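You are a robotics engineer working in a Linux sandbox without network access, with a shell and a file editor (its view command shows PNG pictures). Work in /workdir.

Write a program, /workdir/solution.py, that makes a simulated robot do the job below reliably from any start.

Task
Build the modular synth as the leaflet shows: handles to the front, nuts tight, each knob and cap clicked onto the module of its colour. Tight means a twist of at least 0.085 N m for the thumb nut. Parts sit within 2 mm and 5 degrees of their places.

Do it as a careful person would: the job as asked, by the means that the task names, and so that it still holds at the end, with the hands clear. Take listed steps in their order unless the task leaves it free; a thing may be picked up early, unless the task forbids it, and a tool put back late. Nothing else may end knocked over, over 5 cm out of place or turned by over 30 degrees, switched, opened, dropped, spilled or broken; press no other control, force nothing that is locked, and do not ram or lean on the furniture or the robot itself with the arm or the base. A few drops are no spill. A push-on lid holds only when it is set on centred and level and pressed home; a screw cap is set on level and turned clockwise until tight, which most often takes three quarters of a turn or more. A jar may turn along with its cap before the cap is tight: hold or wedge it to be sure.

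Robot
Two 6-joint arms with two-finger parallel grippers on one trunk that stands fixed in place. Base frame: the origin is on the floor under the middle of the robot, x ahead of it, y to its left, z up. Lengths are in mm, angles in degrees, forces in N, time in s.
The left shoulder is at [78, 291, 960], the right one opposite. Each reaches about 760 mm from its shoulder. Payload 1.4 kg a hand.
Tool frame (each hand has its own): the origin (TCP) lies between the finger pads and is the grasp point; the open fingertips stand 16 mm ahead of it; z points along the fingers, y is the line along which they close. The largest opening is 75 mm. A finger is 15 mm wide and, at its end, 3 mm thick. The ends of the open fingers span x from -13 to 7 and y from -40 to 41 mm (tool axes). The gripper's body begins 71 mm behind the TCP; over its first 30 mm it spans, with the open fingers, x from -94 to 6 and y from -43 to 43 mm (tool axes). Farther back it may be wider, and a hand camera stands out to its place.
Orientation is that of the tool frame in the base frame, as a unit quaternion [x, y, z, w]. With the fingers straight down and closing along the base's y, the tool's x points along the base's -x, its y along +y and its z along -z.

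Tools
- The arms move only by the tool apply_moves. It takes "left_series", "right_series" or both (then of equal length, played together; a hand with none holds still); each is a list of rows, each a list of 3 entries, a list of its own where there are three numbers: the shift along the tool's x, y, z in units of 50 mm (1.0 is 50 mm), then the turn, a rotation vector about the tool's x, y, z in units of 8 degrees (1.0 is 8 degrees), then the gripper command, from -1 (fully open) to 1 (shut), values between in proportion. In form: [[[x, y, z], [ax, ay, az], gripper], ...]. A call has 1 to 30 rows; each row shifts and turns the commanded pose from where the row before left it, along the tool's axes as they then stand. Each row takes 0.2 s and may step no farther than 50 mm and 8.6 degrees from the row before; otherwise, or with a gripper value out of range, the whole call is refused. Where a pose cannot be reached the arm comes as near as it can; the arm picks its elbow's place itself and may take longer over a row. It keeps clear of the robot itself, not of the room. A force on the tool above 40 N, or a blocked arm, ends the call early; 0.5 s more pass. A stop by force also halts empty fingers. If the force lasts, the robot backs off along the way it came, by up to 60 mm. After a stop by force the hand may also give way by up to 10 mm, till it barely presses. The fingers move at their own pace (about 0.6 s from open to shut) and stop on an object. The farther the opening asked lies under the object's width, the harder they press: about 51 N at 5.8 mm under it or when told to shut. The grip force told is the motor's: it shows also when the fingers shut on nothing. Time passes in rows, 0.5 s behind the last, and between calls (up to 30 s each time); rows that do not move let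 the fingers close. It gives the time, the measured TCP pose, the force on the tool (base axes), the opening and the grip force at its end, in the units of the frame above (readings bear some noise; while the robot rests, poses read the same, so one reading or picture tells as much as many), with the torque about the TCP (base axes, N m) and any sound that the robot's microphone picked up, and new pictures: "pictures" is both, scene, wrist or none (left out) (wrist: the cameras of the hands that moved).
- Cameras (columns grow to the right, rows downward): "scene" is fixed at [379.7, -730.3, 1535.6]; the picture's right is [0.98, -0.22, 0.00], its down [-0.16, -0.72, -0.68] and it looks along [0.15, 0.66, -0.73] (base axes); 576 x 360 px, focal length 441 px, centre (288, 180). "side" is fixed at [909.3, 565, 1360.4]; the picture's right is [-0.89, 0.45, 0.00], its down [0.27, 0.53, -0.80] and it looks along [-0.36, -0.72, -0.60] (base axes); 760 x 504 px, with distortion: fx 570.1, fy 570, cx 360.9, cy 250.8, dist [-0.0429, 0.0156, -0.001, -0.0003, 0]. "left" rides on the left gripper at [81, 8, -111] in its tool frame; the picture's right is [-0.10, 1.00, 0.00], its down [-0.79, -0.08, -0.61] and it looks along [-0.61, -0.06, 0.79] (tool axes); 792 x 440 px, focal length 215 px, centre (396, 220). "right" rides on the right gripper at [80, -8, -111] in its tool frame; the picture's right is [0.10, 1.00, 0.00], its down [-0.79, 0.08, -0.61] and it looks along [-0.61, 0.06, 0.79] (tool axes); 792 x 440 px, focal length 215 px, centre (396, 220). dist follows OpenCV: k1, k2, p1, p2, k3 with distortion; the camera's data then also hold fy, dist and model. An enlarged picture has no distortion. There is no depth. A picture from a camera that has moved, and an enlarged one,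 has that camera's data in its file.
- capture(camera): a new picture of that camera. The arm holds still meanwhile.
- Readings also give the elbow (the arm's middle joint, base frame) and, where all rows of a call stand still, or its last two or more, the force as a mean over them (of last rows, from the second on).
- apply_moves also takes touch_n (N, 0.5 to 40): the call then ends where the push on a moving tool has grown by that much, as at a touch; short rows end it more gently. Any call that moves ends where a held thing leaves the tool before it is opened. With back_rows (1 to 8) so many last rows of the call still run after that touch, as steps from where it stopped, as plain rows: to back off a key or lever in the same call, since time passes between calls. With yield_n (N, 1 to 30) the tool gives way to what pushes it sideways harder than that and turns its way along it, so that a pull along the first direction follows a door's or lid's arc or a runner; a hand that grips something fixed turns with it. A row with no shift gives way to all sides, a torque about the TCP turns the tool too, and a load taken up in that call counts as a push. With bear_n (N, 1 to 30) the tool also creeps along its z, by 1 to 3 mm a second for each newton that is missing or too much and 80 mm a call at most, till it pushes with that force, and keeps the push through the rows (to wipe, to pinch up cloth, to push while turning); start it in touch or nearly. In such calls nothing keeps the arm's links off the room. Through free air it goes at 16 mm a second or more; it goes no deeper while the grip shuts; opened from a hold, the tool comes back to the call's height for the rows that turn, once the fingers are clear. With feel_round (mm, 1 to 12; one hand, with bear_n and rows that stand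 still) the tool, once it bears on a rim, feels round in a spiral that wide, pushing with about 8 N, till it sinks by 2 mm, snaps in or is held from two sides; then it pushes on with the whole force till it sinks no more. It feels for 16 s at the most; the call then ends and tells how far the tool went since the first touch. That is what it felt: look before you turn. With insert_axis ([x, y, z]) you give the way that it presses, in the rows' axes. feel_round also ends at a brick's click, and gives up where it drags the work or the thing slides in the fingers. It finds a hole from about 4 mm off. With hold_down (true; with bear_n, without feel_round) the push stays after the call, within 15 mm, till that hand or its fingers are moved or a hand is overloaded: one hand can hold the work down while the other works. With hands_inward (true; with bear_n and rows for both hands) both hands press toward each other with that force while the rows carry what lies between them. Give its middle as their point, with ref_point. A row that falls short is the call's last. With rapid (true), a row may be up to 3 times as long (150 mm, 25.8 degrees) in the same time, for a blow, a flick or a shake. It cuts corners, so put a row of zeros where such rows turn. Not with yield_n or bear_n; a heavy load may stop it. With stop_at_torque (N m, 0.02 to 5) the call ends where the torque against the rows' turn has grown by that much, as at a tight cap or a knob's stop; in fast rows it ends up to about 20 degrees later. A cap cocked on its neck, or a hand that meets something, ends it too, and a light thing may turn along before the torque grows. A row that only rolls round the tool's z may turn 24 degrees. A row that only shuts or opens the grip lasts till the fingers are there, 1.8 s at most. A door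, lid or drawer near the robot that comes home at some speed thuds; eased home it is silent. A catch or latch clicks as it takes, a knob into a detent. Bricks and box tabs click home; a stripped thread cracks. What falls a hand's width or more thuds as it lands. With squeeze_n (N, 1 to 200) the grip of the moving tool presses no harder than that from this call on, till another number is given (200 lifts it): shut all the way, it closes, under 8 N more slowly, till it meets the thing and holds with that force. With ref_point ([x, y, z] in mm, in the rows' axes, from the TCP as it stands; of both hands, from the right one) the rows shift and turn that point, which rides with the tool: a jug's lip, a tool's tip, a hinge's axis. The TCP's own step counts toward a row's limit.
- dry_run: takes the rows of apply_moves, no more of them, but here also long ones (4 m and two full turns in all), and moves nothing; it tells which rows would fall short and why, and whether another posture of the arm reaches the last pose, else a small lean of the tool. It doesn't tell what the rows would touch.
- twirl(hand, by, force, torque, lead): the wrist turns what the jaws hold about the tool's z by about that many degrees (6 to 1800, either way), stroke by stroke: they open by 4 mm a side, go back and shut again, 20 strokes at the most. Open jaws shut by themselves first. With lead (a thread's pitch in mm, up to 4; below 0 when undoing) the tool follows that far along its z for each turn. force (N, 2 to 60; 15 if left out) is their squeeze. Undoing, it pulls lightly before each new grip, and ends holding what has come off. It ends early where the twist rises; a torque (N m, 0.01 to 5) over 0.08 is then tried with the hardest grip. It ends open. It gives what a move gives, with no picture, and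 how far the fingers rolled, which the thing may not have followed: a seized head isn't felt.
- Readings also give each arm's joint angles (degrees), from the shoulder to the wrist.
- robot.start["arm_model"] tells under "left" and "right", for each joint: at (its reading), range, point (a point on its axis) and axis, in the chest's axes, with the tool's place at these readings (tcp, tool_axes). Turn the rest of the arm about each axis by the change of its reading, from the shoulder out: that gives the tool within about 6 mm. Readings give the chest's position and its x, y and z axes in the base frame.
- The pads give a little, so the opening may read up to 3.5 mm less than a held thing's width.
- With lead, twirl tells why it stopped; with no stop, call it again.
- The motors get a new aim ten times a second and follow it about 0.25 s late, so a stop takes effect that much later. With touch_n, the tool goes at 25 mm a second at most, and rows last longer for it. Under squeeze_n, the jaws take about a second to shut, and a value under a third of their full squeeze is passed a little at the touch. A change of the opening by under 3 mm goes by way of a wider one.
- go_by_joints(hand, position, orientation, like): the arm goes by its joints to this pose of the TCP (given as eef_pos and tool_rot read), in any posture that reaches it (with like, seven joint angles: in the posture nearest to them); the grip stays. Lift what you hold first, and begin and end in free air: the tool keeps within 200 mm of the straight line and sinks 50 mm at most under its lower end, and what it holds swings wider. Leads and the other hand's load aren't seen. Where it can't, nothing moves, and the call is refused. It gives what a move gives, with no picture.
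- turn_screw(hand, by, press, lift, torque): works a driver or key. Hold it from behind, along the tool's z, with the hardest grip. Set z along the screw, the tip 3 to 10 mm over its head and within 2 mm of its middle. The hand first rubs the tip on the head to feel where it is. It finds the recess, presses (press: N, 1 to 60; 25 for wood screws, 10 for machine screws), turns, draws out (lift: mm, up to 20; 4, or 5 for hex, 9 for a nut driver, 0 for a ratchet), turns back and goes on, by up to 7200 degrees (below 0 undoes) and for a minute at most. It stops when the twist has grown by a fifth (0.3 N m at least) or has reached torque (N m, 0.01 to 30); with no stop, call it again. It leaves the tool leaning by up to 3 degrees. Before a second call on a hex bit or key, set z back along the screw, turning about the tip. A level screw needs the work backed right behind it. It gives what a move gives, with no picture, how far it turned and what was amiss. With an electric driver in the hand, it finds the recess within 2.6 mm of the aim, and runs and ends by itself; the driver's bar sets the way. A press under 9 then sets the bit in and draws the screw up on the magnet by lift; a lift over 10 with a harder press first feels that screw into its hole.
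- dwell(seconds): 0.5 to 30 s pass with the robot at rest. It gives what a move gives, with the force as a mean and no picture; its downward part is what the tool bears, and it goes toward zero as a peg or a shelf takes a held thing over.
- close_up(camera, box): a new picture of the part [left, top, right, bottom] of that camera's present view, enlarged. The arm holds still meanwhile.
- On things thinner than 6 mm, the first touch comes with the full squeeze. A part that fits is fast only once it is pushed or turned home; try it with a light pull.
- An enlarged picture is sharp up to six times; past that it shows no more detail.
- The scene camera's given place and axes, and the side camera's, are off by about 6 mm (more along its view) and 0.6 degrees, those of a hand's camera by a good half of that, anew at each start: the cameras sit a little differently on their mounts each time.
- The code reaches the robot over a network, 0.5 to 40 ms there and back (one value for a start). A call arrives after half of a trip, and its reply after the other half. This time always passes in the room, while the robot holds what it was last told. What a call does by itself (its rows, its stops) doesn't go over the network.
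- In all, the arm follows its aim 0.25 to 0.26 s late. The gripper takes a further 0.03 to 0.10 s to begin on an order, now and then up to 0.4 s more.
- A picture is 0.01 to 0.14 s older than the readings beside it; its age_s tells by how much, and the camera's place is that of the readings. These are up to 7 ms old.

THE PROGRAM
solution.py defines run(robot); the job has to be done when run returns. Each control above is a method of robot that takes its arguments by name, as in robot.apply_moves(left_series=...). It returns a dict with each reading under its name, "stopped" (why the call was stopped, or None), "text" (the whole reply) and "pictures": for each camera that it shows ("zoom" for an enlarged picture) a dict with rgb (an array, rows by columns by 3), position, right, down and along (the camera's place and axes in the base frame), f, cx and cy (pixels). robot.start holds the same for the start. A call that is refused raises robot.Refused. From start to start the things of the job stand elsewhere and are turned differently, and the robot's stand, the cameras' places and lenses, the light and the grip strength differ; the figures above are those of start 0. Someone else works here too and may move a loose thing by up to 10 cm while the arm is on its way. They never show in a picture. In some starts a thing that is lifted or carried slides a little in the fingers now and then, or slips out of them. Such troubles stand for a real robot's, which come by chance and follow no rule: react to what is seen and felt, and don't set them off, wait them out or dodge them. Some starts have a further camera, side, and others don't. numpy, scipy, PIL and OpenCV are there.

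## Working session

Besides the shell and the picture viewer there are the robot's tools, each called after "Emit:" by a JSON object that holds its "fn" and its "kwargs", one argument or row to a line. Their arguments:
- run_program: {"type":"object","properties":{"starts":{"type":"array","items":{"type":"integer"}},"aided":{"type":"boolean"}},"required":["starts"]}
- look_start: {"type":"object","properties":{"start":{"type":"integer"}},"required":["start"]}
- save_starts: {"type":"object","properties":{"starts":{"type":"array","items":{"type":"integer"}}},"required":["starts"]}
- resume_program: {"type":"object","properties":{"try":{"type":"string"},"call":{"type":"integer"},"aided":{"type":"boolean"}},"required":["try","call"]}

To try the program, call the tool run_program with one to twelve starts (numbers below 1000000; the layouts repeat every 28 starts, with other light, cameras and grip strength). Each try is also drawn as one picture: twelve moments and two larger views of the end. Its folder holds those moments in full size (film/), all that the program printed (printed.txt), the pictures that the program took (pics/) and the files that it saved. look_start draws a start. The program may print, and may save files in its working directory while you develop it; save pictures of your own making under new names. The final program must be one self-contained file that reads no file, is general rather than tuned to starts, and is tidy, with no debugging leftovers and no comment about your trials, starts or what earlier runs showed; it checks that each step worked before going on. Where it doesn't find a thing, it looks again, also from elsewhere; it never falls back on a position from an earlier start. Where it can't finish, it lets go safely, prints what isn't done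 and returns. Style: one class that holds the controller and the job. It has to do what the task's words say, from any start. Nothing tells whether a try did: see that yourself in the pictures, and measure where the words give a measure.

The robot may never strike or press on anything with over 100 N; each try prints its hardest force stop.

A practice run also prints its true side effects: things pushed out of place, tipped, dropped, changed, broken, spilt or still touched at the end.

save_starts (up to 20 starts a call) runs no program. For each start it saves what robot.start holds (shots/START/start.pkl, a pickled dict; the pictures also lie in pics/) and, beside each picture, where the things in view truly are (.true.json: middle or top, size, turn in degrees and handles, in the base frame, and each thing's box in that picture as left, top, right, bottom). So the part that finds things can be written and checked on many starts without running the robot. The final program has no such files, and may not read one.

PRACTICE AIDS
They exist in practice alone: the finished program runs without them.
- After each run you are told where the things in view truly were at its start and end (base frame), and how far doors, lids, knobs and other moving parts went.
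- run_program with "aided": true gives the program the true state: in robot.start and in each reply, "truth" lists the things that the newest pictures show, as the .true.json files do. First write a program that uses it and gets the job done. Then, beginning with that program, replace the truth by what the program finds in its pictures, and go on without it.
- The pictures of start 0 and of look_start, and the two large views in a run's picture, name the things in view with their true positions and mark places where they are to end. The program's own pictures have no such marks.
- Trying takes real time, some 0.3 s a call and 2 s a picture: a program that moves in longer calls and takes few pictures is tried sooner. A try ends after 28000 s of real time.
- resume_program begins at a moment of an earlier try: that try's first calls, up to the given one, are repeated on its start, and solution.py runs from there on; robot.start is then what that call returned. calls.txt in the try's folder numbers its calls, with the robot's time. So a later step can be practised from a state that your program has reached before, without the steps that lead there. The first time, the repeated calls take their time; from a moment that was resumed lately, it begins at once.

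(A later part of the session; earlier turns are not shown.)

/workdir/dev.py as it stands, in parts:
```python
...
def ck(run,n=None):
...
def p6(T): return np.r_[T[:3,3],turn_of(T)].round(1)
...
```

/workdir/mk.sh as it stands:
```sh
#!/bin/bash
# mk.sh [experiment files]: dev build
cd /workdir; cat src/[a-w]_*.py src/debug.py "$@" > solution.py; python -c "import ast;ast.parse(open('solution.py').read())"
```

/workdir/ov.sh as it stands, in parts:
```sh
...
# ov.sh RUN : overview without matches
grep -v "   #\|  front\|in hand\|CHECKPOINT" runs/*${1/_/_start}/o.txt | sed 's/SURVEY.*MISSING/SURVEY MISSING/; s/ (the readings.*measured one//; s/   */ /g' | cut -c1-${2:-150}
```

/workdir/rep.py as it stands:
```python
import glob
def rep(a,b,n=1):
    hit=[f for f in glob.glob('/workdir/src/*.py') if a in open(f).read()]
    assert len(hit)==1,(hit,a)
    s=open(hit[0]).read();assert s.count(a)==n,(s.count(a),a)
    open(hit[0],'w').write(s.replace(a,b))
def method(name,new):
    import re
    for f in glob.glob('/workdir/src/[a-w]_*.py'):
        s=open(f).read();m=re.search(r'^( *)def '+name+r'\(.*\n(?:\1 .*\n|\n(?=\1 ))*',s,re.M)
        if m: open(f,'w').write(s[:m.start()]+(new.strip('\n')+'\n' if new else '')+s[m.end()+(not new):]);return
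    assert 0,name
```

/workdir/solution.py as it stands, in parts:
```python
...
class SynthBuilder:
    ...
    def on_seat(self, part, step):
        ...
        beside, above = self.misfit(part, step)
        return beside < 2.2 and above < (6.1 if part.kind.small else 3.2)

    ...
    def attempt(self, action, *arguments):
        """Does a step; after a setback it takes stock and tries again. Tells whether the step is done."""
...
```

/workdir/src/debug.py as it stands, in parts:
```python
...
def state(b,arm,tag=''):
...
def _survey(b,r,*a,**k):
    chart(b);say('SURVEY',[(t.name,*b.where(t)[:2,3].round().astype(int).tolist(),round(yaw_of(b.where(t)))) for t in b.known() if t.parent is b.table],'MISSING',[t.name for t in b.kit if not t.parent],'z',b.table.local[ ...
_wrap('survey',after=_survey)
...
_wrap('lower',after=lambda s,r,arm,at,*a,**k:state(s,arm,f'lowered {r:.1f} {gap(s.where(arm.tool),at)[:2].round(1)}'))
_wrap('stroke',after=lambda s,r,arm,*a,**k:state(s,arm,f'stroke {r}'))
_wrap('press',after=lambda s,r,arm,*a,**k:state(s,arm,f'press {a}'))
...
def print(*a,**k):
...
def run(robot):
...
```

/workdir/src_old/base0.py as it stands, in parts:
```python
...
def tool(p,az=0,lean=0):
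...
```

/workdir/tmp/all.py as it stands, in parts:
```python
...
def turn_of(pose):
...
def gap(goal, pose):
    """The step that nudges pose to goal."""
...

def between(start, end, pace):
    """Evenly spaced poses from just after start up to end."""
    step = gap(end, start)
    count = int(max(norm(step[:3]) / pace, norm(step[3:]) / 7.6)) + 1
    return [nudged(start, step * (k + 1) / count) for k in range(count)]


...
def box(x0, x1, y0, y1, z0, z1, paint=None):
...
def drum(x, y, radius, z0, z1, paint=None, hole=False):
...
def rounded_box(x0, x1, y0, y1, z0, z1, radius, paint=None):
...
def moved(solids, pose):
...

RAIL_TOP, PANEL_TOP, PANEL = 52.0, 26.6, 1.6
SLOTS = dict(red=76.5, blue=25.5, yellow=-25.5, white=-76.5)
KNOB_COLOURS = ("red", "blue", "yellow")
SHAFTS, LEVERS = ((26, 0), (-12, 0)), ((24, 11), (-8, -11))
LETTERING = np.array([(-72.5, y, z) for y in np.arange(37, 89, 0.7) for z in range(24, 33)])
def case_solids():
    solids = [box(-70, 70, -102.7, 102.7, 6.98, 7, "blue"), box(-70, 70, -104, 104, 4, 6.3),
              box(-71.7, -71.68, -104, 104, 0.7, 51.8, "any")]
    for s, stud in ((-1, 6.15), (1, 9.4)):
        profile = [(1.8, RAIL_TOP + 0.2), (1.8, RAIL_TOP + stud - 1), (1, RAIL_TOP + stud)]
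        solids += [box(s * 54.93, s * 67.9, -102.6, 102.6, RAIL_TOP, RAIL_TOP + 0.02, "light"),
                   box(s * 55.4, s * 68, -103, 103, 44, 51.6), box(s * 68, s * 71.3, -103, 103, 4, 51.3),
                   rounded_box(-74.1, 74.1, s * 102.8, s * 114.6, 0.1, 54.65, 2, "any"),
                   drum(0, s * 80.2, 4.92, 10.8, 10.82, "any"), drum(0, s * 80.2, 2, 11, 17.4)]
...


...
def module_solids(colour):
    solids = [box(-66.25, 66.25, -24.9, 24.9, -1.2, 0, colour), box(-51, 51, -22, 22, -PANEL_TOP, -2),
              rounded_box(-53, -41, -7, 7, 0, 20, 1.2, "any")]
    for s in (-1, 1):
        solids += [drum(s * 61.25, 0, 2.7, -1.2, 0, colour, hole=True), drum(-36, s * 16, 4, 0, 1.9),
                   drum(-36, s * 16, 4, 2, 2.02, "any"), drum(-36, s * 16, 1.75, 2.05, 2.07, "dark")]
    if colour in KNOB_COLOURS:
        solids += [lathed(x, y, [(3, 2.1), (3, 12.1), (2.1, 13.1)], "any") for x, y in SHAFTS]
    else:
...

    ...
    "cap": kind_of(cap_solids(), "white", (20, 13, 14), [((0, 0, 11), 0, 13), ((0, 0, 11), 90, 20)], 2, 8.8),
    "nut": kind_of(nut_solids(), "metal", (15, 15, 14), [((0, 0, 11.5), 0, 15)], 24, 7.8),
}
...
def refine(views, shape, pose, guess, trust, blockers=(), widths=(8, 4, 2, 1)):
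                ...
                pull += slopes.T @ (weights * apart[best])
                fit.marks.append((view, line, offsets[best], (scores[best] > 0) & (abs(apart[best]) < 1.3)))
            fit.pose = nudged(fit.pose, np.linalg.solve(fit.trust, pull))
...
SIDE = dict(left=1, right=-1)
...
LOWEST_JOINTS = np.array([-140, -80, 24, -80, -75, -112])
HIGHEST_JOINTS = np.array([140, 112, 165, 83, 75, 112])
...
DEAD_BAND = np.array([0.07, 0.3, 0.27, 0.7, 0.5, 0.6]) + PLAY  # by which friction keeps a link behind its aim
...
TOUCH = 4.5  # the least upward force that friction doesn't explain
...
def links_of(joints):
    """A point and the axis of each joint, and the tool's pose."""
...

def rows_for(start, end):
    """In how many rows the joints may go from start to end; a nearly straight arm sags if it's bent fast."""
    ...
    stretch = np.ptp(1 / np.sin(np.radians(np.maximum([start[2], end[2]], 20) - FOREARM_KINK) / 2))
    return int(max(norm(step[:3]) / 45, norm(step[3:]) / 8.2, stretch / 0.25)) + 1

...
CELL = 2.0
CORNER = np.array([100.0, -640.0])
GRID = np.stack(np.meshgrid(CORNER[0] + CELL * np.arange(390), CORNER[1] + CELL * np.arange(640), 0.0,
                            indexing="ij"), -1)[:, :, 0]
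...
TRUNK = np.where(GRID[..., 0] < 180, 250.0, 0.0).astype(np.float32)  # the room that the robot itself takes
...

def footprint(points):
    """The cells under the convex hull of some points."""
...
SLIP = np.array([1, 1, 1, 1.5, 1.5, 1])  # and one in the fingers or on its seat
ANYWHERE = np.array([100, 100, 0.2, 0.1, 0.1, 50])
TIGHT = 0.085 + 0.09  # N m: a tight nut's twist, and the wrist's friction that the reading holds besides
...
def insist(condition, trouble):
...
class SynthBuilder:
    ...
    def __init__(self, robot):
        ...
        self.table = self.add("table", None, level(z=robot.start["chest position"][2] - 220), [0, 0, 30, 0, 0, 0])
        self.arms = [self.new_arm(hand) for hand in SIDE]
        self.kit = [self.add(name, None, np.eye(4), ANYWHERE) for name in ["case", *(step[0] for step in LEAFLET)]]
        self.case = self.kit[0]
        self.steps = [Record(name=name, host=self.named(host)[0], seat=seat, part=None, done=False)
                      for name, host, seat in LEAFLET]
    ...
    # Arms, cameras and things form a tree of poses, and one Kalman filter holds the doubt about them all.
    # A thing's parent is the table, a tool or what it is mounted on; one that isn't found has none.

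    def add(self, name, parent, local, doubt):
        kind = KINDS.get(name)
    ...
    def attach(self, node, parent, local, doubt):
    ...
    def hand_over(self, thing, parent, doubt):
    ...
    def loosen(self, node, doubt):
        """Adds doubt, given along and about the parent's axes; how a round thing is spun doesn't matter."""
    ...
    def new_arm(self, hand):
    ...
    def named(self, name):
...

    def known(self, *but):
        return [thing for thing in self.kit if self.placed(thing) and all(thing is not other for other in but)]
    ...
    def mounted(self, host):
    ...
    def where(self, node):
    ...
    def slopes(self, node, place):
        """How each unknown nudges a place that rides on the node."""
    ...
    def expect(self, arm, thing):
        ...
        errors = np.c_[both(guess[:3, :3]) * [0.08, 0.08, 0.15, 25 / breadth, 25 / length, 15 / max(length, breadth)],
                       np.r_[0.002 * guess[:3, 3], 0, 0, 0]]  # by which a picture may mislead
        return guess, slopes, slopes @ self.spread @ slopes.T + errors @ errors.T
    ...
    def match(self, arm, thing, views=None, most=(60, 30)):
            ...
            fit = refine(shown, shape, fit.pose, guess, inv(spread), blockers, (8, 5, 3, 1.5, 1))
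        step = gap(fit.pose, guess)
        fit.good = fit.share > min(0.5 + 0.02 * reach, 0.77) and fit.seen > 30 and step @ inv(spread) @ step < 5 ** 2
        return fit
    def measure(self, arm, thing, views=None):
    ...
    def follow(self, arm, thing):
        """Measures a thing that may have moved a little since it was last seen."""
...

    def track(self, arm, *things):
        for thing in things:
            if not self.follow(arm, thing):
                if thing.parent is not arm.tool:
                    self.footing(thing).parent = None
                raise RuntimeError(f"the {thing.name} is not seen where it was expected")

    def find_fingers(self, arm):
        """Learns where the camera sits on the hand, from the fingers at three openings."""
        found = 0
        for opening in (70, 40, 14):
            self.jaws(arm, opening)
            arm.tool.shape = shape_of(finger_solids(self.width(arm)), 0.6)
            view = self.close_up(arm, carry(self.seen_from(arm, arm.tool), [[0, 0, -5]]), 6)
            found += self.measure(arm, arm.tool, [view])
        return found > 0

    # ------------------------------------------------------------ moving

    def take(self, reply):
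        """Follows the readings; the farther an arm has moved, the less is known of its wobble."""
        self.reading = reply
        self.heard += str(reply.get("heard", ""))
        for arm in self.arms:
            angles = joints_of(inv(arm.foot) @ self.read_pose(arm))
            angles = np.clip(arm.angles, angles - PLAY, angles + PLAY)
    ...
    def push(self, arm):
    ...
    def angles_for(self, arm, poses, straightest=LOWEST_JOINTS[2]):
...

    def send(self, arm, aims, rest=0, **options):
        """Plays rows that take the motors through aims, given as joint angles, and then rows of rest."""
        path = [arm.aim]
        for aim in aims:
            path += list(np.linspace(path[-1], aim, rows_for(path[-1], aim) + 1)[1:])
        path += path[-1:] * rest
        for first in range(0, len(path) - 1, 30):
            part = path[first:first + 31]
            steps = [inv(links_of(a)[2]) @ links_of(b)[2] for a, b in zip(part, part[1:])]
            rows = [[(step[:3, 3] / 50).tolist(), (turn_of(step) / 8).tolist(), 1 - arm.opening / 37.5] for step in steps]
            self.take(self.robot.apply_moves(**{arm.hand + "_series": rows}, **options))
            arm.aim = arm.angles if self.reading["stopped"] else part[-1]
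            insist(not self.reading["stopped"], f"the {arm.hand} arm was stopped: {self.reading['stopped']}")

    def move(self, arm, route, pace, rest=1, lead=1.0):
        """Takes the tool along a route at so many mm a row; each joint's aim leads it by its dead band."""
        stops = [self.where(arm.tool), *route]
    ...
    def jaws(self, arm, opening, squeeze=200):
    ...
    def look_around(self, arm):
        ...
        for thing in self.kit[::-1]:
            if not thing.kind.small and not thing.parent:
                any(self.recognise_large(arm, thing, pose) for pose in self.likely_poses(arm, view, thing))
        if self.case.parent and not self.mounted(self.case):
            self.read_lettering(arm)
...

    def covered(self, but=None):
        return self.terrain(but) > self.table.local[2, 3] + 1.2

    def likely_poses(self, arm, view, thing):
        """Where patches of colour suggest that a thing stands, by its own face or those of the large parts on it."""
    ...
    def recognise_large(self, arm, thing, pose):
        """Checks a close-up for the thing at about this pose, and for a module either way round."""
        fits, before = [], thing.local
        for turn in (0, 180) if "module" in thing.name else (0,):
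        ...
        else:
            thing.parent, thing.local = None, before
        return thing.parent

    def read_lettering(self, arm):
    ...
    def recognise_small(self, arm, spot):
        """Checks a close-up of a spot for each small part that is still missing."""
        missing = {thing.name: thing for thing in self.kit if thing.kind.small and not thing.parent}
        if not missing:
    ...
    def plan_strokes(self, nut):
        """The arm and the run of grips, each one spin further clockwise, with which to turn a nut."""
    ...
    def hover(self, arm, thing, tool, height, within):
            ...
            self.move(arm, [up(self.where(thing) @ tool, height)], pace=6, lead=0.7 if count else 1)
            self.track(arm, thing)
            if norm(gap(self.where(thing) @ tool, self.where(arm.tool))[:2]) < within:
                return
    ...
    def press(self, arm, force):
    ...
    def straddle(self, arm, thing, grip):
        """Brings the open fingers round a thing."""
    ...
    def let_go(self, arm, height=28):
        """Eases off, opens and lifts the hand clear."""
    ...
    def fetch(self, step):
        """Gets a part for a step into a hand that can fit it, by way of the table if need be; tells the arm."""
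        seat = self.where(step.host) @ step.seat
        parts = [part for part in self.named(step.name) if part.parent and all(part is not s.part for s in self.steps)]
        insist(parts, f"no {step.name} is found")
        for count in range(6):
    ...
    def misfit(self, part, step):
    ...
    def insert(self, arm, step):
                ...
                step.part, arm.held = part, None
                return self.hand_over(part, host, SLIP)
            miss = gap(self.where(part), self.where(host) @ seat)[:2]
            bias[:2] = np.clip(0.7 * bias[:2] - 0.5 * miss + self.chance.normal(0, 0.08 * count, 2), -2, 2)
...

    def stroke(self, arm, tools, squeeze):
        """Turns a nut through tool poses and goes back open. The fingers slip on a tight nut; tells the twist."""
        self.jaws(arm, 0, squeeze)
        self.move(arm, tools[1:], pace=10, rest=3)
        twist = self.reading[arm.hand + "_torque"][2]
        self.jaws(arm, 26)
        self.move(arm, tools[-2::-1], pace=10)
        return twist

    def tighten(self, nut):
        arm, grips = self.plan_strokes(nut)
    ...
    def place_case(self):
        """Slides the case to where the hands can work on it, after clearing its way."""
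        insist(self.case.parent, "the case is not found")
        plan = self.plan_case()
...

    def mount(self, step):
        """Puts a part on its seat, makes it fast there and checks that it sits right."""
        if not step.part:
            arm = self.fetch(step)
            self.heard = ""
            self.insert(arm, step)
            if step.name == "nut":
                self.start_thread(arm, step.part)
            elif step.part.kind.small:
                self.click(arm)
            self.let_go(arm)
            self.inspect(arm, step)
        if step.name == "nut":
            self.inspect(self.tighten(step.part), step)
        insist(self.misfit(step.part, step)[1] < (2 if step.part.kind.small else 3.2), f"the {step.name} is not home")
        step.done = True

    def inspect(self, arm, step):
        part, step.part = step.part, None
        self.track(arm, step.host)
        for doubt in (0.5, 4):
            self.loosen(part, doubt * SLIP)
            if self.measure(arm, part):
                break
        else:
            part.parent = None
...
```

```bash
cd /workdir; cat tmp/bun.py; awk '$1>=364 && $1<=560' runs/022_start28/o.txt | grep -v "PLAN" | sed 's/SURVEY.*MISSING/SURVEY MISSING/; s/   */ /g' | cut -c1-130 | head -24
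```

```text
exec(open('dev.py').read())
sg=np.sign
def F(mask,d): return lambda P:mask(P)[:,None]*np.asarray(d(P))
X,Y,Z=np.eye(3)
ax=lambda v:(lambda P:np.tile(v,(len(P),1)))
sx=lambda P:sg(P[:,:1])*X; sy=lambda P:sg(P[:,1:2])*Y
stud=lambda P:(abs(abs(P[:,0])-61.25)<2.5)&(abs(P[:,1])<80)&(P[:,2]>52.1)
cheek=lambda P:(abs(P[:,1])>102.75)&(abs(P[:,0]+71.69)>.02)
near=lambda P,x,y,r:np.hypot(P[:,0]-x,abs(P[:,1])-y)<r
handle=lambda P:(abs(P[:,0]+47)<6.5)&(abs(P[:,1])<7.5)
TH={'case':{'pitch':F(stud,lambda P:np.round(P[:,1:2]/51+.5).__sub__(.5)*Y),'studtopF':F(lambda P:stud(P)&(P[:,0]<0)&(P[:,2]>56.9),ax(Z)),'studtopR':F(lambda P:stud(P)&(P[:,0]>0)&(P[:,2]>60.2),ax(Z)),
 'railin':F(lambda P:(abs(abs(P[:,0])-54.93)<.01)&~cheek(P),sx),'railout':F(lambda P:(abs(abs(P[:,0])-67.9)<.01)&~cheek(P),sx),
 'cheekout':F(lambda P:abs(P[:,1])>110,sy),'cheekin':F(lambda P:cheek(P)&(abs(P[:,1])<107),sy),'cheeklen':F(lambda P:cheek(P)&(abs(P[:,0])>71.9),sx),'cheektop':F(lambda P:cheek(P)&(P[:,2]>52.2),ax(Z)),'cheekbot':F(lambda P:cheek(P)&(P[:,2]<2.5),ax(Z)),
 'wallx':F(lambda P:abs(P[:,0]+71.69)<.02,sx),'wallbot':F(lambda P:(abs(P[:,0]+71.69)<.02)&(P[:,2]<1),ax(Z)),'walltop':F(lambda P:(abs(P[:,0]+71.69)<.02)&(P[:,2]>51.7),ax(Z)),'floor':F(lambda P:abs(P[:,2]-7)<.05,ax(Z))},
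 'module':{'seat':F(lambda P:P[:,0]<999,ax(Z)),'halfw':F(lambda P:abs(P[:,1])>24.8,sy),'halfl':F(lambda P:abs(P[:,0])>66.2,sx),'under':F(lambda P:abs(P[:,2]-25.4)<.05,ax(Z)),
 'holex':F(lambda P:(abs(abs(P[:,0])-61.25)<3)&(abs(P[:,1])<3),sx),'jackx':F(lambda P:near(P,-36,16,4.5),ax(X)),'jacky':F(lambda P:near(P,-36,16,4.5),sy),'jackz':F(lambda P:near(P,-36,16,4.5),ax(Z)),
 'hx':F(handle,ax(X)),'hw':F(lambda P:handle(P)&(abs(P[:,1])>5.7),sy),'hl':F(lambda P:handle(P)&(abs(P[:,0]+47)>4.7),lambda P:sg(P[:,:1]+47)*X),'htop':F(lambda P:handle(P)&(P[:,2]>45),ax(Z))},
 'knobmod':{'sh1':F(lambda P:near(P,26,0,3.5),ax(X)),'sh2':F(lambda P:near(P,-12,0,3.5),ax(X)),'shtop':F(lambda P:(near(P,26,0,3.5)|near(P,-12,0,3.5))&(P[:,2]>38.5),ax(Z))},
 'board':{'bseat':F(lambda P:P[:,0]<999,ax(Z))}}
names=[(g,k) for g in TH for k in TH[g]];theta=np.zeros(len(names))
groups=lambda n:['case'] if n=='case' else ['board'] if n=='board' else ['module']+(['knobmod'] if 'white' not in n else [])
SEAT={n:s for n,h,s in LEAFLET[:5]}
obs=[];loc={}
for r in sys.argv[1:]:
    last=[]
    f=open(rundir(r)+'/log.pkl','rb')
    while 1:
        try:e=pickle.load(f)
        except Exception:break
        if e['name']!='case' or e['share']<.5 or len(e['views'])<3: continue
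        case=e['cam']@e['guess'];parts=[n for n,P in e['others'] if n in SEAT and norm((inv(case)@P-SEAT[n])[:3,3])<3.2]
        eye=inv(e['pose'])[:3,3]
        if len(parts)<2 or any(norm(eye-p)<25 and m==len(parts) for p,m in last): continue
        last.append((eye,len(parts)))
        for n in parts: loc.setdefault((r,n),np.zeros(3))
        B=inv(e['cam']);bl=blockers_of(e)[:3]+[(KINDS[n].shape,B@P,1.5) for n,P in e['others'] if n not in parts]
        obs.append(Record(r=r,parts=parts,views=e['views'],pose=e['pose'],bl=bl))
print(len(obs),'images');keys=list(loc)
def warped(n):
    s=KINDS[n].shape;D=np.array([TH[g][k](s.points) if g in groups(n) else 0*s.points for g,k in names]);return s,D
from scipy.spatial import cKDTree
W={n:warped(n) for n in ['case',*SEAT]};T={n:cKDTree(W[n][0].points) for n in W}
for o in obs:   # edge candidates once
    o.data=[]
    for pv in o.views:
        v=unpack(pv)
        for n in ['case',*o.parts]:
            L=np.eye(4) if n=='case' else SEAT[n]
            bl=o.bl+[(KINDS[m].shape,o.pose@(np.eye(4) if m=='case' else SEAT[m]),-.3) for m in ['case',*o.parts] if m!=n]
            line=outline(v,KINDS[n].shape,o.pose@L,bl)
            if len(line.points): o.data.append((n,Record(f=v.f,centre=v.centre),line,*edge_candidates(v.smooth,line,14),W[n][1][:,T[n].query(line.points)[1]]))
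nt=len(names);N=nt+3*len(keys)+6*len(obs)
for it,sig in enumerate([1.2,1,.8,.6,.5,.4,.4,.3,.3,.25,.2,.2,.2,.2]):
    H=np.zeros((N,N));g=np.zeros(N);hit=tot=0
    for i,o in enumerate(obs):
        for n,v,line,offs,sc,D in o.data:
            L=np.eye(4) if n=='case' else SEAT[n]@level(*loc[o.r,n][:2],0,loc[o.r,n][2])
            Pl=line.points+np.einsum('k,knj->nj',theta,D);Pc=carry(L,Pl)
            gone,J=misses(v,Record(points=Pc,places=line.places,normals=line.normals),o.pose)
            px=norm(J[:,:3],axis=1);ap=offs-gone[:,None];votes=sc**2*np.exp(-.5*(ap/np.maximum(sig*px,.9)[:,None])**2);b=np.arange(len(gone)),votes.argmax(1)
            w=votes[b]*line.weights/2;Jl=J[:,:3]@(o.pose@L)[:3,:3]
            cols=list(range(nt))+list(nt+3*len(keys)+6*i+np.arange(6));A=np.c_[np.einsum('knj,nj->nk',D,Jl),J]
            if n!='case': cols+=list(nt+3*keys.index((o.r,n))+np.arange(3));A=np.c_[A,Jl[:,:2],np.radians(np.cross(Pl,Jl)[:,2])]
            H[np.ix_(cols,cols)]+=A.T@(A*w[:,None]);g[cols]+=A.T@(w*ap[b]);hit+=line.weights[(abs(ap[b])<1.3)&(sc[b]>0)].sum();tot+=line.weights.sum()
    pr=np.r_[np.full(nt,1e7 if it<2 else 300),np.full(3*len(keys),300),np.full(6*len(obs),1)]
    cur=np.r_[theta,np.concatenate([loc[k] for k in keys]),np.zeros(6*len(obs))]
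    d=np.linalg.solve(H+np.diag(pr),g-pr*cur);theta+=d[:nt]
    for j,k in enumerate(keys): loc[k]+=d[nt+3*j:nt+3*j+3]
    for i,o in enumerate(obs): o.pose=nudged(o.pose,d[nt+3*len(keys)+6*i:][:6])
    print(it,round(hit/tot,3),end='; ')
print();print({k:round(float(t),2) for (g,k),t in zip(names,theta)})
for k in keys: print(k,loc[k])
364 #178 r case sh 0.80 n 3711 sur 1.2 d [ 0.6 -0.3 0.6 -0.1 -0.2 -0.1]
364 #179 r white module sh 0.82 n 530 sur 0.7 d [ 0.5 0.1 -0.7 -0.1 -0. -0.2]
364 misfit [0.7 1.2]
364 misfit [0.7 1.2]
364 CHECKPOINT call 431 real 636
364 === MOUNT nut [61.25 76.5 ]
375 #180 l nut sh 0.98 n 227 sur 1.0 d [-0.5 1.8 -0.2 -0. 0. -0. ]
377 #181 l nut sh 0.97 n 238 sur 0.8 d [-0.5 -0.4 -0.1 -0.1 0. 0. ]
379 #182 l nut sh 0.95 n 239 sur 1.9 d [-0.8 -1.1 -0.1 0. 0.1 -0. ]
380 #183 l nut sh 0.96 n 242 sur 0.8 d [ 0. -0.4 0.3 -0.1 0.1 -0. ]
381 #184 l nut sh 0.95 n 239 sur 0.9 d [ 0. -0.4 0.3 -0.2 0.1 -0. ]
382 #185 l nut sh 0.96 n 241 sur 0.4 d [-0.2 -0.1 0. -0.2 0.1 -0. ]
383 grasped nut l [420. 111. 754.] h-30 l20 F [2.9, -1.2, 0.2] Tz 0.03 w 13.9 elb 113.0
383 in hand [-0.5 0.4 0.8 0.1 -0. -0.2]
384 #186 l nut sh 0.97 n 154 sur 0.4 d [ 0. 0.1 -0.2 -0.4 0.1 -0. ]
389 #187 l case sh 0.68 n 3895 sur 1.4 d [-0.9 0.6 0.3 -0.2 0. -0.7]
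389 #188 l nut sh 0.76 n 122 sur 0.4 d [ 0.1 -0.1 -0.2 -0.1 0.1 -0. ]
392 #189 l case sh 0.69 n 4035 sur 1.4 d [-0.1 0.3 -0.5 -0.1 0.2 0.1]
394 #190 l case sh 0.69 n 4006 sur 1.2 d [ 0.5 0.4 0.4 -0.1 0. 0.1]
396 #191 l case sh 0.69 n 4028 sur 0.5 d [ 0.1 -0.3 -0.2 -0. -0. 0. ]
398 #192 l case sh 0.69 n 4039 sur 0.5 d [ 0.1 0.2 0. -0. -0. 0. ]
398 #193 l nut sh 0.77 n 118 sur 0.1 d [-0. -0. -0. -0. 0.1 -0. ]
403 lowered 4.0 [-0.5 0.5] l [527. 20. 812.] h-41 l20 F [5.3, -1.9, 9.2] Tz -0.02 w 13.5 elb 56.0
403 #194 l case sh 0.70 n 4090 sur 1.8 d [-0. 0.7 -1.3 0.1 0.1 -0.1]
```

```bash
cd /workdir; awk '$1>=403 && $1<=572' runs/022_start28/o.txt | grep -v "PLAN" | sed 's/SURVEY.*MISSING/SURVEY MISSING/; s/   */ /g' | cut -c1-130 | head -30; ls runs/022_start28; tail -30 runs/022_start28/printed.txt
```

```text
403 lowered 4.0 [-0.5 0.5] l [527. 20. 812.] h-41 l20 F [5.3, -1.9, 9.2] Tz -0.02 w 13.5 elb 56.0
403 #194 l case sh 0.70 n 4090 sur 1.8 d [-0. 0.7 -1.3 0.1 0.1 -0.1]
403 #195 l nut sh 0.90 n 139 sur 0.2 d [ 0.1 -0. -0. 0. -0.1 -0. ]
403 misfit [0.6 5. ]
412 #196 l case BAD sh 0.62 n 2488 sur 2.1 d [ 0.4 -2.2 0.3 -0.4 0.3 -0.1]
412 #197 l case BAD sh 0.61 n 2442 sur 1.6 d [ 0.4 -2.4 0.2 -0.4 0.3 -0.1]
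412 #198 l case BAD sh 0.60 n 2461 sur 1.3 d [ 0.3 -3.1 -0. -0.5 0.4 -0.2]
412 !!! SETBACK call 491 Setback: the case is not seen where it was expected. ['attempt', 'mount', 'inspect', 'track']
438 #199 wide left
438 #200 l case sh 0.79 n 5297 sur 0.6 d [-2.4 1.9 0.6 0. -0.3 -1.2]
438 #201 chart
438 SURVEY MISSING [] z 733.9
438 CHECKPOINT call 502 real 764
438 === MOUNT nut [61.25 76.5 ]
447 #202 l nut sh 0.95 n 221 sur 1.0 d [-1.6 -1.9 -1. 0.1 0.3 -0.1]
449 #203 l nut sh 0.93 n 223 sur 1.0 d [ 0.1 0.8 -0.2 0.2 0.1 -0. ]
450 #204 l nut sh 0.98 n 242 sur 0.3 d [-0. 0.1 0. 0.1 0.1 0.1]
451 #205 l nut sh 0.97 n 246 sur 1.3 d [0.4 0.1 0.6 0.1 0.2 0.1]
452 grasped nut l [513. 276. 753.] h-0 l20 F [4.9, -0.7, -0.1] Tz 0.06 w 14.0 elb 101.0
452 in hand [ 0.4 0.4 0. -0.1 -0.3 -0. ]
454 #206 l nut sh 0.95 n 152 sur 0.3 d [ 0.2 0.3 0.1 -0.2 0. -0. ]
458 #207 l case sh 0.68 n 3878 sur 1.8 d [ 1.4 2.6 0.1 -0.1 0.1 -0.1]
458 #208 l nut sh 0.78 n 124 sur 0.2 d [ 0. -0.1 -0. -0.1 0.1 0. ]
461 #209 l case sh 0.69 n 4073 sur 2.9 d [-0.9 -0.8 -2. 0.1 0.2 -0. ]
464 #210 l case sh 0.69 n 4072 sur 1.3 d [-0.2 -0.5 -0.7 -0. 0.1 -0.1]
466 #211 l case sh 0.69 n 4078 sur 0.4 d [ 0.1 -0.2 -0.1 -0. 0. -0. ]
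468 #212 l case sh 0.70 n 4081 sur 0.5 d [-0. -0. -0.3 -0. 0.1 -0. ]
468 #213 l nut sh 0.77 n 124 sur 0.1 d [-0. 0. 0. -0. 0.1 0. ]
471 lowered 16.6 [-3.2 1.5] l [525. 22. 824.] h-41 l20 F [-7.4, 5.1, 18.1] Tz -0.05 w 14.0 elb 55.0
471 #214 l case sh 0.70 n 4101 sur 3.5 d [-1.3 -0.1 -1.9 0.1 0.3 -0.1]
calls.pkl
calls.txt
ck146.pkl
ck215.pkl
ck255.pkl
ck324.pkl
ck377.pkl
ck431.pkl
ck502.pkl
ck681.pkl
ck835.pkl
ck89.pkl
ck990.pkl
film
film.png
log.pkl
o.txt
pics
printed.txt
solution.py
Setback: the case is not seen where it was expected.
Setback: the nut doesn't go onto its seat.
Setback: the nut doesn't go onto its seat.
Setback: the nut doesn't go onto its seat.
Setback: the nut doesn't go onto its seat.
```

```bash
cd /workdir; cp -r src tmp/src_022; cat > tmp/e.py <<'EOF'
from rep import *
rep("52.0, 26.6, 1.6","52.0, 26.6, 2.05")
rep("box(-71.7, -71.68, -104, 104, 0.7, 51.8,","box(-72, -71.98, -104, 104, 1.4, 51.95,")
rep("((-1, 6.15), (1, 9.4))","((-1, 6.05), (1, 9.3))")
rep("box(s * 54.93, s * 67.9, -102.6, 102.6,","box(s * 55.3, s * 68, -102.6, 102.6,")
rep("box(s * 55.4, s * 68, -103, 103, 44, 51.6), box(s * 68, s * 71.3,","box(s * 55.7, s * 68, -103, 103, 44, 51.6), box(s * 68, s * 71.5,")
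rep("rounded_box(-74.1, 74.1, s * 102.8, s * 114.6, 0.1, 54.65, 2,","rounded_box(-74.3, 74.3, s * 102.72, s * 114.6, 0.1, 54.3, 2,")
rep("box(-66.25, 66.25, -24.9, 24.9, -1.2, 0, colour)","box(-66.4, 66.4, -24.85, 24.85, -1, 0, colour)")
rep("rounded_box(-53, -41, -7, 7, 0, 20, 1.2,","rounded_box(-52.85, -40.85, -6.85, 6.85, 0, 20.1, 1.2,")
rep("drum(s * 61.25, 0, 2.7, -1.2, 0, colour, hole=True), drum(-36, s * 16, 4, 0, 1.9),\n                   drum(-36, s * 16, 4, 2, 2.02, \"any\"), drum(-36, s * 16, 1.75,","drum(s * 61.3, 0, 2.7, -1, 0, colour, hole=True), drum(-35.9, s * 16, 4, 0, 1.9),\n                   drum(-35.9, s * 16, 4, 2, 2.02, \"any\"), drum(-35.9, s * 16, 1.75,")
rep("((26, 0), (-12, 0)), ((24, 11)","((26.2, 0), (-11.8, 0)), ((24, 11)")
rep("[(3, 2.1), (3, 12.1), (2.1, 13.1)]","[(3, 2.1), (3, 11.95), (2.1, 12.95)]")
rep("24, 7.8),","24, 7.3),")
rep("""                fit.marks.append((view, line, offsets[best], (scores[best] > 0) & (abs(apart[best]) < 1.3)))""",
"""                close = abs(apart[best]) < np.maximum(1.3, 0.3 * norm(slopes[:, :3], axis=1))
                fit.marks.append((view, line, offsets[best], (scores[best] > 0) & close))""")
rep("min(0.5 + 0.02 * reach, 0.77) and fit.seen > 30 and step @ inv(spread) @ step < 5 ** 2","enough and fit.seen > 30 and step @ inv(spread) @ step < 5 ** 2")
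rep("        step = gap(fit.pose, guess)\n        fit.good","        step, enough = gap(fit.pose, guess), min(0.5 + 0.02 * reach, 0.62 if parts else 0.77)\n        fit.good")
rep("0.002 * guess[:3, 3]","0.003 * guess[:3, 3]")
# lost things
rep("""        self.arms = [self.new_arm(hand) for hand in SIDE]
""","""        self.lost = self.add("lost", self.table, np.eye(4), np.zeros(6))
        self.arms = [self.new_arm(hand) for hand in SIDE]
""")
rep("""one that isn't found has none.
""","""one that isn't found has none.
    # One that is no longer seen hangs under "lost", so that the arms still keep clear of its last place.
""")
method("placed",'''
    def placed(self, thing):
        return thing.parent not in (None, self.lost) and (not thing.parent.kind or self.placed(thing.parent))
''')
rep("thing.parent not in (None, self.lost) and","bool(thing.parent) and thing.parent is not self.lost and")
method("track",'''
    def track(self, arm, *things):
        for thing in things:
            if not self.follow(arm, thing) and not (thing.parent.kind and self.find_on_host(arm, thing)):
                if thing.parent is self.table:
                    thing.parent = self.lost
                raise RuntimeError(f"the {thing.name} is not seen where it was expected")

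    def find_on_host(self, arm, part):
        """Measures how a part sits on what bears it. One that isn't fast and isn't seen there counts as gone."""
        self.track(arm, part.parent)
        for doubt in (0, 4):
            self.loosen(part, doubt * SLIP)
            if self.measure(arm, part):
                return True
        if not any(step.done and step.part is part for step in self.steps):
            self.unseat(part)
            part.parent = None
        return False

    def unseat(self, part):
        for step in self.steps:
            if step.part is part:
                step.part = None
''')
method("terrain",'''
    def heights_of(self, things):
        """The heights of the table, of some things on it and of the robot's trunk."""
        heights = TRUNK + np.float32(self.table.local[2, 3])
        solids = [solid for thing in things for solid in moved(thing.shape.solids, self.where(thing))]
        for solid in sorted(solids, key=lambda solid: solid.corners[:, 2].max()):
            fill(heights, solid.corners, solid.corners[:, 2].max())
        return heights

    def terrain(self, but=None):
        return self.heights_of(thing for thing in self.kit if thing.parent and thing is not but)
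''')
method("footprint",'''
def fill(chart, points, value):
    """Sets the cells under the convex hull of some points."""
    hull = cv2.convexHull(np.round((points[:, 1::-1] - CORNER[::-1]) / CELL * 16).astype(np.int32))
    return cv2.fillConvexPoly(chart, hull, value, shift=4)


def footprint(points):
    return fill(np.zeros(GRID.shape[:2], np.uint8), points, 1) > 0
''')
method("covered",'''
    def covered(self, but=None):
        return self.heights_of(self.known(but)) > self.table.local[2, 3] + 1.2
''')
rep("""                if not self.follow(arm, thing):
                    thing.parent = None
""","""                if not self.follow(arm, thing):
                    thing.parent = self.lost
""")
rep("if not thing.kind.small and not thing.parent:","if not thing.kind.small and self.missing(thing):")
rep("if self.case.parent and not self.mounted(self.case):","if self.placed(self.case) and not self.mounted(self.case):")
rep("""    def known(self, *but):""","""    def missing(self, thing):
        return not thing.parent or thing.parent is self.lost

    def known(self, *but):""")
rep("return bool(thing.parent) and thing.parent is not self.lost and (not","return not self.missing(thing) and (not")
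rep("fits, before = [], thing.local","fits, before = [], (thing.parent, thing.local)")
rep("""            thing.parent, thing.local = None, before
        return thing.parent
""","""            self.attach(thing, *before, np.zeros(6))
        return self.placed(thing)
""")
rep("if thing.kind.small and not thing.parent}","if thing.kind.small and self.missing(thing)}")
rep("if part.parent and all(part is not s.part for s in self.steps)]\n","if self.placed(part) and all(part is not s.part for s in self.steps)]\n        parts = [part for part in parts if part.parent.kind] or parts  # one that lies on the synth may be in the way\n")
rep('insist(self.case.parent, "the case is not found")','insist(self.placed(self.case), "the case is not found")')
# rapid strokes
rep("def between(start, end, pace):","def between(start, end, pace, turn):")
rep("norm(step[3:]) / 7.6)) + 1","norm(step[3:]) / turn)) + 1")
rep("def rows_for(start, end):","def rows_for(start, end, rapid):")
rep("norm(step[3:]) / 8.2, stretch","norm(step[3:]) / (20 if rapid else 8.2), stretch")
method("send",'''
    def send(self, arm, aims, rest=0, **options):
        """Plays rows that take the motors through aims, given as joint angles, and then rows of rest."""
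        path = [arm.aim]
        for aim in aims:
            path += list(np.linspace(path[-1], aim, rows_for(path[-1], aim, "rapid" in options) + 1)[1:])
        path += path[-1:] * rest
        for first in range(0, len(path) - 1, 30):
            part = path[first:first + 31]
            steps = [inv(links_of(a)[2]) @ links_of(b)[2] for a, b in zip(part, part[1:])]
            rows = [[(step[:3, 3] / 50).round(9).tolist(), (turn_of(step) / 8).round(9).tolist(), 1 - arm.opening / 37.5]
                    for step in steps]
            self.take(self.robot.apply_moves(**{arm.hand + "_series": rows}, **options))
            arm.aim = arm.angles if self.reading["stopped"] else part[-1]
            insist(not self.reading["stopped"], f"the {arm.hand} arm was stopped: {self.reading['stopped']}")
''')
method("move",'''
    def move(self, arm, route, pace, rest=1, lead=1.0, wait=0, **options):
        """Takes the tool along a route at so many mm a row; each joint's aim leads it by its dead band."""
        stops, turn = [self.where(arm.tool), *route], 18 if "rapid" in options else 7.6
        poses = np.array([pose for a, b in zip(stops, stops[1:]) for pose in between(a, b, pace, turn)])
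        path = np.clip(self.angles_for(arm, poses @ inv(arm.tool.local)), LOWEST_JOINTS - 3, HIGHEST_JOINTS + 3)
        ahead, aims = np.clip(arm.aim - arm.angles, -DEAD_BAND, DEAD_BAND), [arm.aim] * wait
        for angles, step in zip(path, np.diff([arm.angles, *path], axis=0)):
            ahead = ahead + lead * np.minimum(abs(step) / (0.6 * DEAD_BAND), 1) * (np.sign(step) * DEAD_BAND - ahead)
            aims.append(angles + ahead)
        self.send(arm, aims, rest, **options)
        if self.push(arm) < TOUCH:  # the motors' true aims drift, but in free air they lie within the dead bands
            likely = np.clip(arm.aim, arm.angles - DEAD_BAND, arm.angles + DEAD_BAND)
            arm.aim = arm.aim + 0.4 * np.clip(likely - arm.aim, -1, 1)
''')
method("stroke",'''
    def stroke(self, arm, tools, squeeze):
        """Turns a nut through tool poses and goes back open. The fingers slip on a tight nut; tells the twist."""
        arm.opening = 0
        self.move(arm, tools[1:], pace=10, rest=3, wait=1, squeeze_n=squeeze, rapid=True)
        twist = self.reading[arm.hand + "_torque"][2]
        arm.opening = 26
        self.move(arm, tools[-2::-1], pace=10, rest=0, wait=1, squeeze_n=200, rapid=True)
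        return twist
''')
rep("""            self.track(arm, thing)
            if norm(gap(self.where(thing) @ tool""","""            insist(self.push(arm) < 3 * TOUCH, f"something is in the way to the {thing.name}")
            self.track(arm, thing)
            if norm(gap(self.where(thing) @ tool""")
rep("""                return self.hand_over(part, host, SLIP)
""","""                return self.hand_over(part, host, SLIP) if part.kind.small else self.attach(part, host, seat, SEATED)
""")
rep("""ANYWHERE = ""","""SEATED = np.array([0.6, 0.6, 0.15, 0.1, 0.1, 0.4])  # and one on two pins
ANYWHERE = """)
rep("seat=seat, part=None, done=False)","seat=seat, part=None, heard=\"\", done=False)")
method("click",'''
    def click(self, arm, step):
        """Presses a knob or a cap, harder and harder, till it snaps home."""
        for force in (0, 8, 12, 17, 23, 30):
            if force and not step.clicked:
                self.press(arm, force)
            step.clicked |= "snap" in self.heard or "click" in self.heard
''')
rep('part=None, heard="", done=False)','part=None, clicked=False, done=False)')
method("mount",'''
    def mount(self, step):
        """Puts a part on its seat, makes it fast there and checks that it sits right."""
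        insist(self.placed(self.case), "the case is not found")
        self.heard, snaps = "", step.host is not self.case
        if not step.part:
            arm = self.fetch(step)
            self.insert(arm, step)
            if step.name == "nut":
                self.start_thread(arm, step.part)
                self.let_go(arm)
        elif step.name != "nut":
            plan = self.plan(step.part, self.where(step.part), np.inf)
            self.straddle(plan.arm, step.part, plan.grip)
            self.jaws(arm := plan.arm, 0)
        if step.name == "nut":
            arm = self.tighten(step)
        elif snaps:
            self.click(arm, step)
        self.let_go(arm)
        self.inspect(arm, step)
        insist(step.clicked or not snaps, f"the {step.name} hasn't clicked")
        insist(self.misfit(step.part, step)[1] < 2.5, f"the {step.name} is not home")
        step.done = True
''')
method("inspect",'''
    def inspect(self, arm, step):
        part = step.part
        if not (self.find_on_host(arm, part) and self.on_seat(part, step)):
            self.unseat(part)
            raise RuntimeError(f"the {part.name} is not on its seat")
''')
method("tighten",'''
    def tighten(self, step):
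        """Turns a nut, stroke by stroke, till it bears the twist three times running; tells the arm."""
        nut = step.part
        arm, grips = self.plan_strokes(nut)
        self.straddle(arm, nut, Record(pose=grips[0], width=nut.kind.face[0]))
        self.inspect(arm, step)
        twists, squeeze = [0, 0], 26
        for _ in range(12 * len(nut.kind.spins) // (len(grips) - 1)):
            twists.append(self.stroke(arm, self.where(nut) @ grips, squeeze))
            self.loosen(nut, [0, 0, 0.5, 0, 0, 0])
            self.track(arm, nut)
            if min(twists[-3:]) > 0.7 * TIGHT:
                if np.mean(twists[-3:]) > TIGHT:
                    return arm
                squeeze = min(squeeze + 6, 50)
        raise RuntimeError("the nut doesn't get tight")
''')
rep("if not t.parent],'z'","if b.missing(t)],'z'")
rep("state(s,arm,f'stroke {r}')","state(s,arm,f'stroke {r} {_CALLS[-2][\"w\"][:3]} w {_CALLS[-2][\"width\"]} z {[t.part for t in s.steps if t.part and not t.done][-1].local[2,3]-54:.1f} case {p6(s.case.local)[[0,1,5]]}')")
EOF
python tmp/e.py; cat > tmp/p.py <<'EOF'
exec(open('dev.py').read())
b=ck('022_28',431);b.lost=b.add("lost", b.table, np.eye(4), np.zeros(6))
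import cProfile,pstats
def f():
    for st in b.steps[5:]:
        t=time.time();P=[b.plan(p,b.where(st.host)@st.seat) for p in b.named(st.name)];print(st.name,[(round(p.cost,1),p.arm.hand,p.rest is not None) for p in P],round(time.time()-t,2))
cProfile.run('f()','tmp/prof');pstats.Stats('tmp/prof').sort_stats('cumtime').print_stats(14)
EOF
python tmp/p.py | cut -c1-170
```

```text
nut [(np.float64(0.9), 'left', False), (np.float64(0.9), 'left', False), (np.float64(0.9), 'left', False), (np.float64(2.6), 'right', False)] 0.32
nut [(np.float64(6.1), 'left', False), (np.float64(6.1), 'left', False), (np.float64(2.1), 'right', False), (np.float64(0.0), 'right', False)] 3.36
nut [(np.float64(1.9), 'left', False), (np.float64(1.9), 'left', False), (np.float64(1.9), 'left', False), (np.float64(0.8), 'right', False)] 0.26
nut [(np.float64(3.9), 'left', False), (np.float64(3.9), 'left', False), (np.float64(2.1), 'right', False), (np.float64(0.2), 'right', False)] 0.36
red knob [(np.float64(2.6), 'right', False), (np.float64(1.5), 'right', False)] 0.17
red knob [(np.float64(2.7), 'right', False), (np.float64(0.4), 'right', False)] 0.19
blue knob [(np.float64(0.7), 'left', False), (np.float64(0.3), 'right', False)] 0.18
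blue knob [(np.float64(0.0), 'left', False), (np.float64(0.1), 'right', False)] 0.21
yellow knob [(np.float64(1.6), 'left', False), (np.float64(0.0), 'right', False)] 0.2
yellow knob [(np.float64(0.6), 'left', False), (np.float64(0.0), 'right', False)] 0.21
cap [(np.float64(4.5), 'left', False), (np.float64(0.1), 'right', False)] 0.2
cap [(np.float64(4.0), 'left', False), (np.float64(0.1), 'right', False)] 0.2
Tue Dec 22 17:50:16 2026    tmp/prof

         981038 function calls (980190 primitive calls) in 5.862 seconds

   Ordered by: cumulative time
   List reduced from 165 to 14 due to restriction <14>

   ncalls  tottime  percall  cumtime  percall filename:lineno(function)
        1    0.000    0.000    5.862    5.862 {built-in method builtins.exec}
        1    0.000    0.000    5.862    5.862 <string>:1(<module>)
        1    0.001    0.001    5.862    5.862 /workdir/tmp/p.py:4(f)
       32    0.006    0.000    5.859    0.183 /workdir/tmp/all.py:1203(plan)
       66    0.035    0.001    5.663    0.086 /workdir/tmp/all.py:1182(grip_costs)
      148    0.082    0.001    5.244    0.035 /workdir/tmp/all.py:1172(crowding)
      444    0.255    0.001    3.806    0.009 /workdir/tmp/all.py:593(headroom)
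      977    1.657    0.002    2.387    0.002 /workdir/tmp/all.py:588(chart_at)
      148    0.001    0.000    1.182    0.008 /workdir/tmp/all.py:509(hand_cloud)
      148    0.062    0.000    1.149    0.008 /workdir/tmp/all.py:126(cloud_of)
     5977    1.110    0.000    1.118    0.000 /workdir/tmp/all.py:55(carry)
     1419    0.005    0.000    1.085    0.001 /workdir/tmp/all.py:595(<genexpr>)
```

```bash
cd /workdir; cat > tmp/e.py <<'EOF'
from rep import *
rep("""np.inf)
            self.straddle(plan.arm, step.part, plan.grip)""","""np.inf)
            insist(np.isfinite(plan.cost), f"no hand reaches the {step.name}")
            self.straddle(plan.arm, step.part, plan.grip)""")
rep("[1] < 2.5, f\"the","[1] < 3, f\"the")
rep("(6.1 if part.kind.small else 3.2)","(6 if part.kind.small else 3)")
EOF
python tmp/e.py; cat > tmp/y2.py <<'EOF'

def experiment(b):
    b.attempt(b.get_ready);b.attempt(b.place_case)
    for k in [0,1,2,3,4,5,9,10,6,15,16,7,8,11,12,13,14]:
        if not b.steps[k].done: b.attempt(b.mount,b.steps[k])
    b.attempt(b.withdraw)
EOF
./mk.sh tmp/y2.py; python -m pyflakes solution.py 2>/dev/null | head
```

```text
(no output)
```

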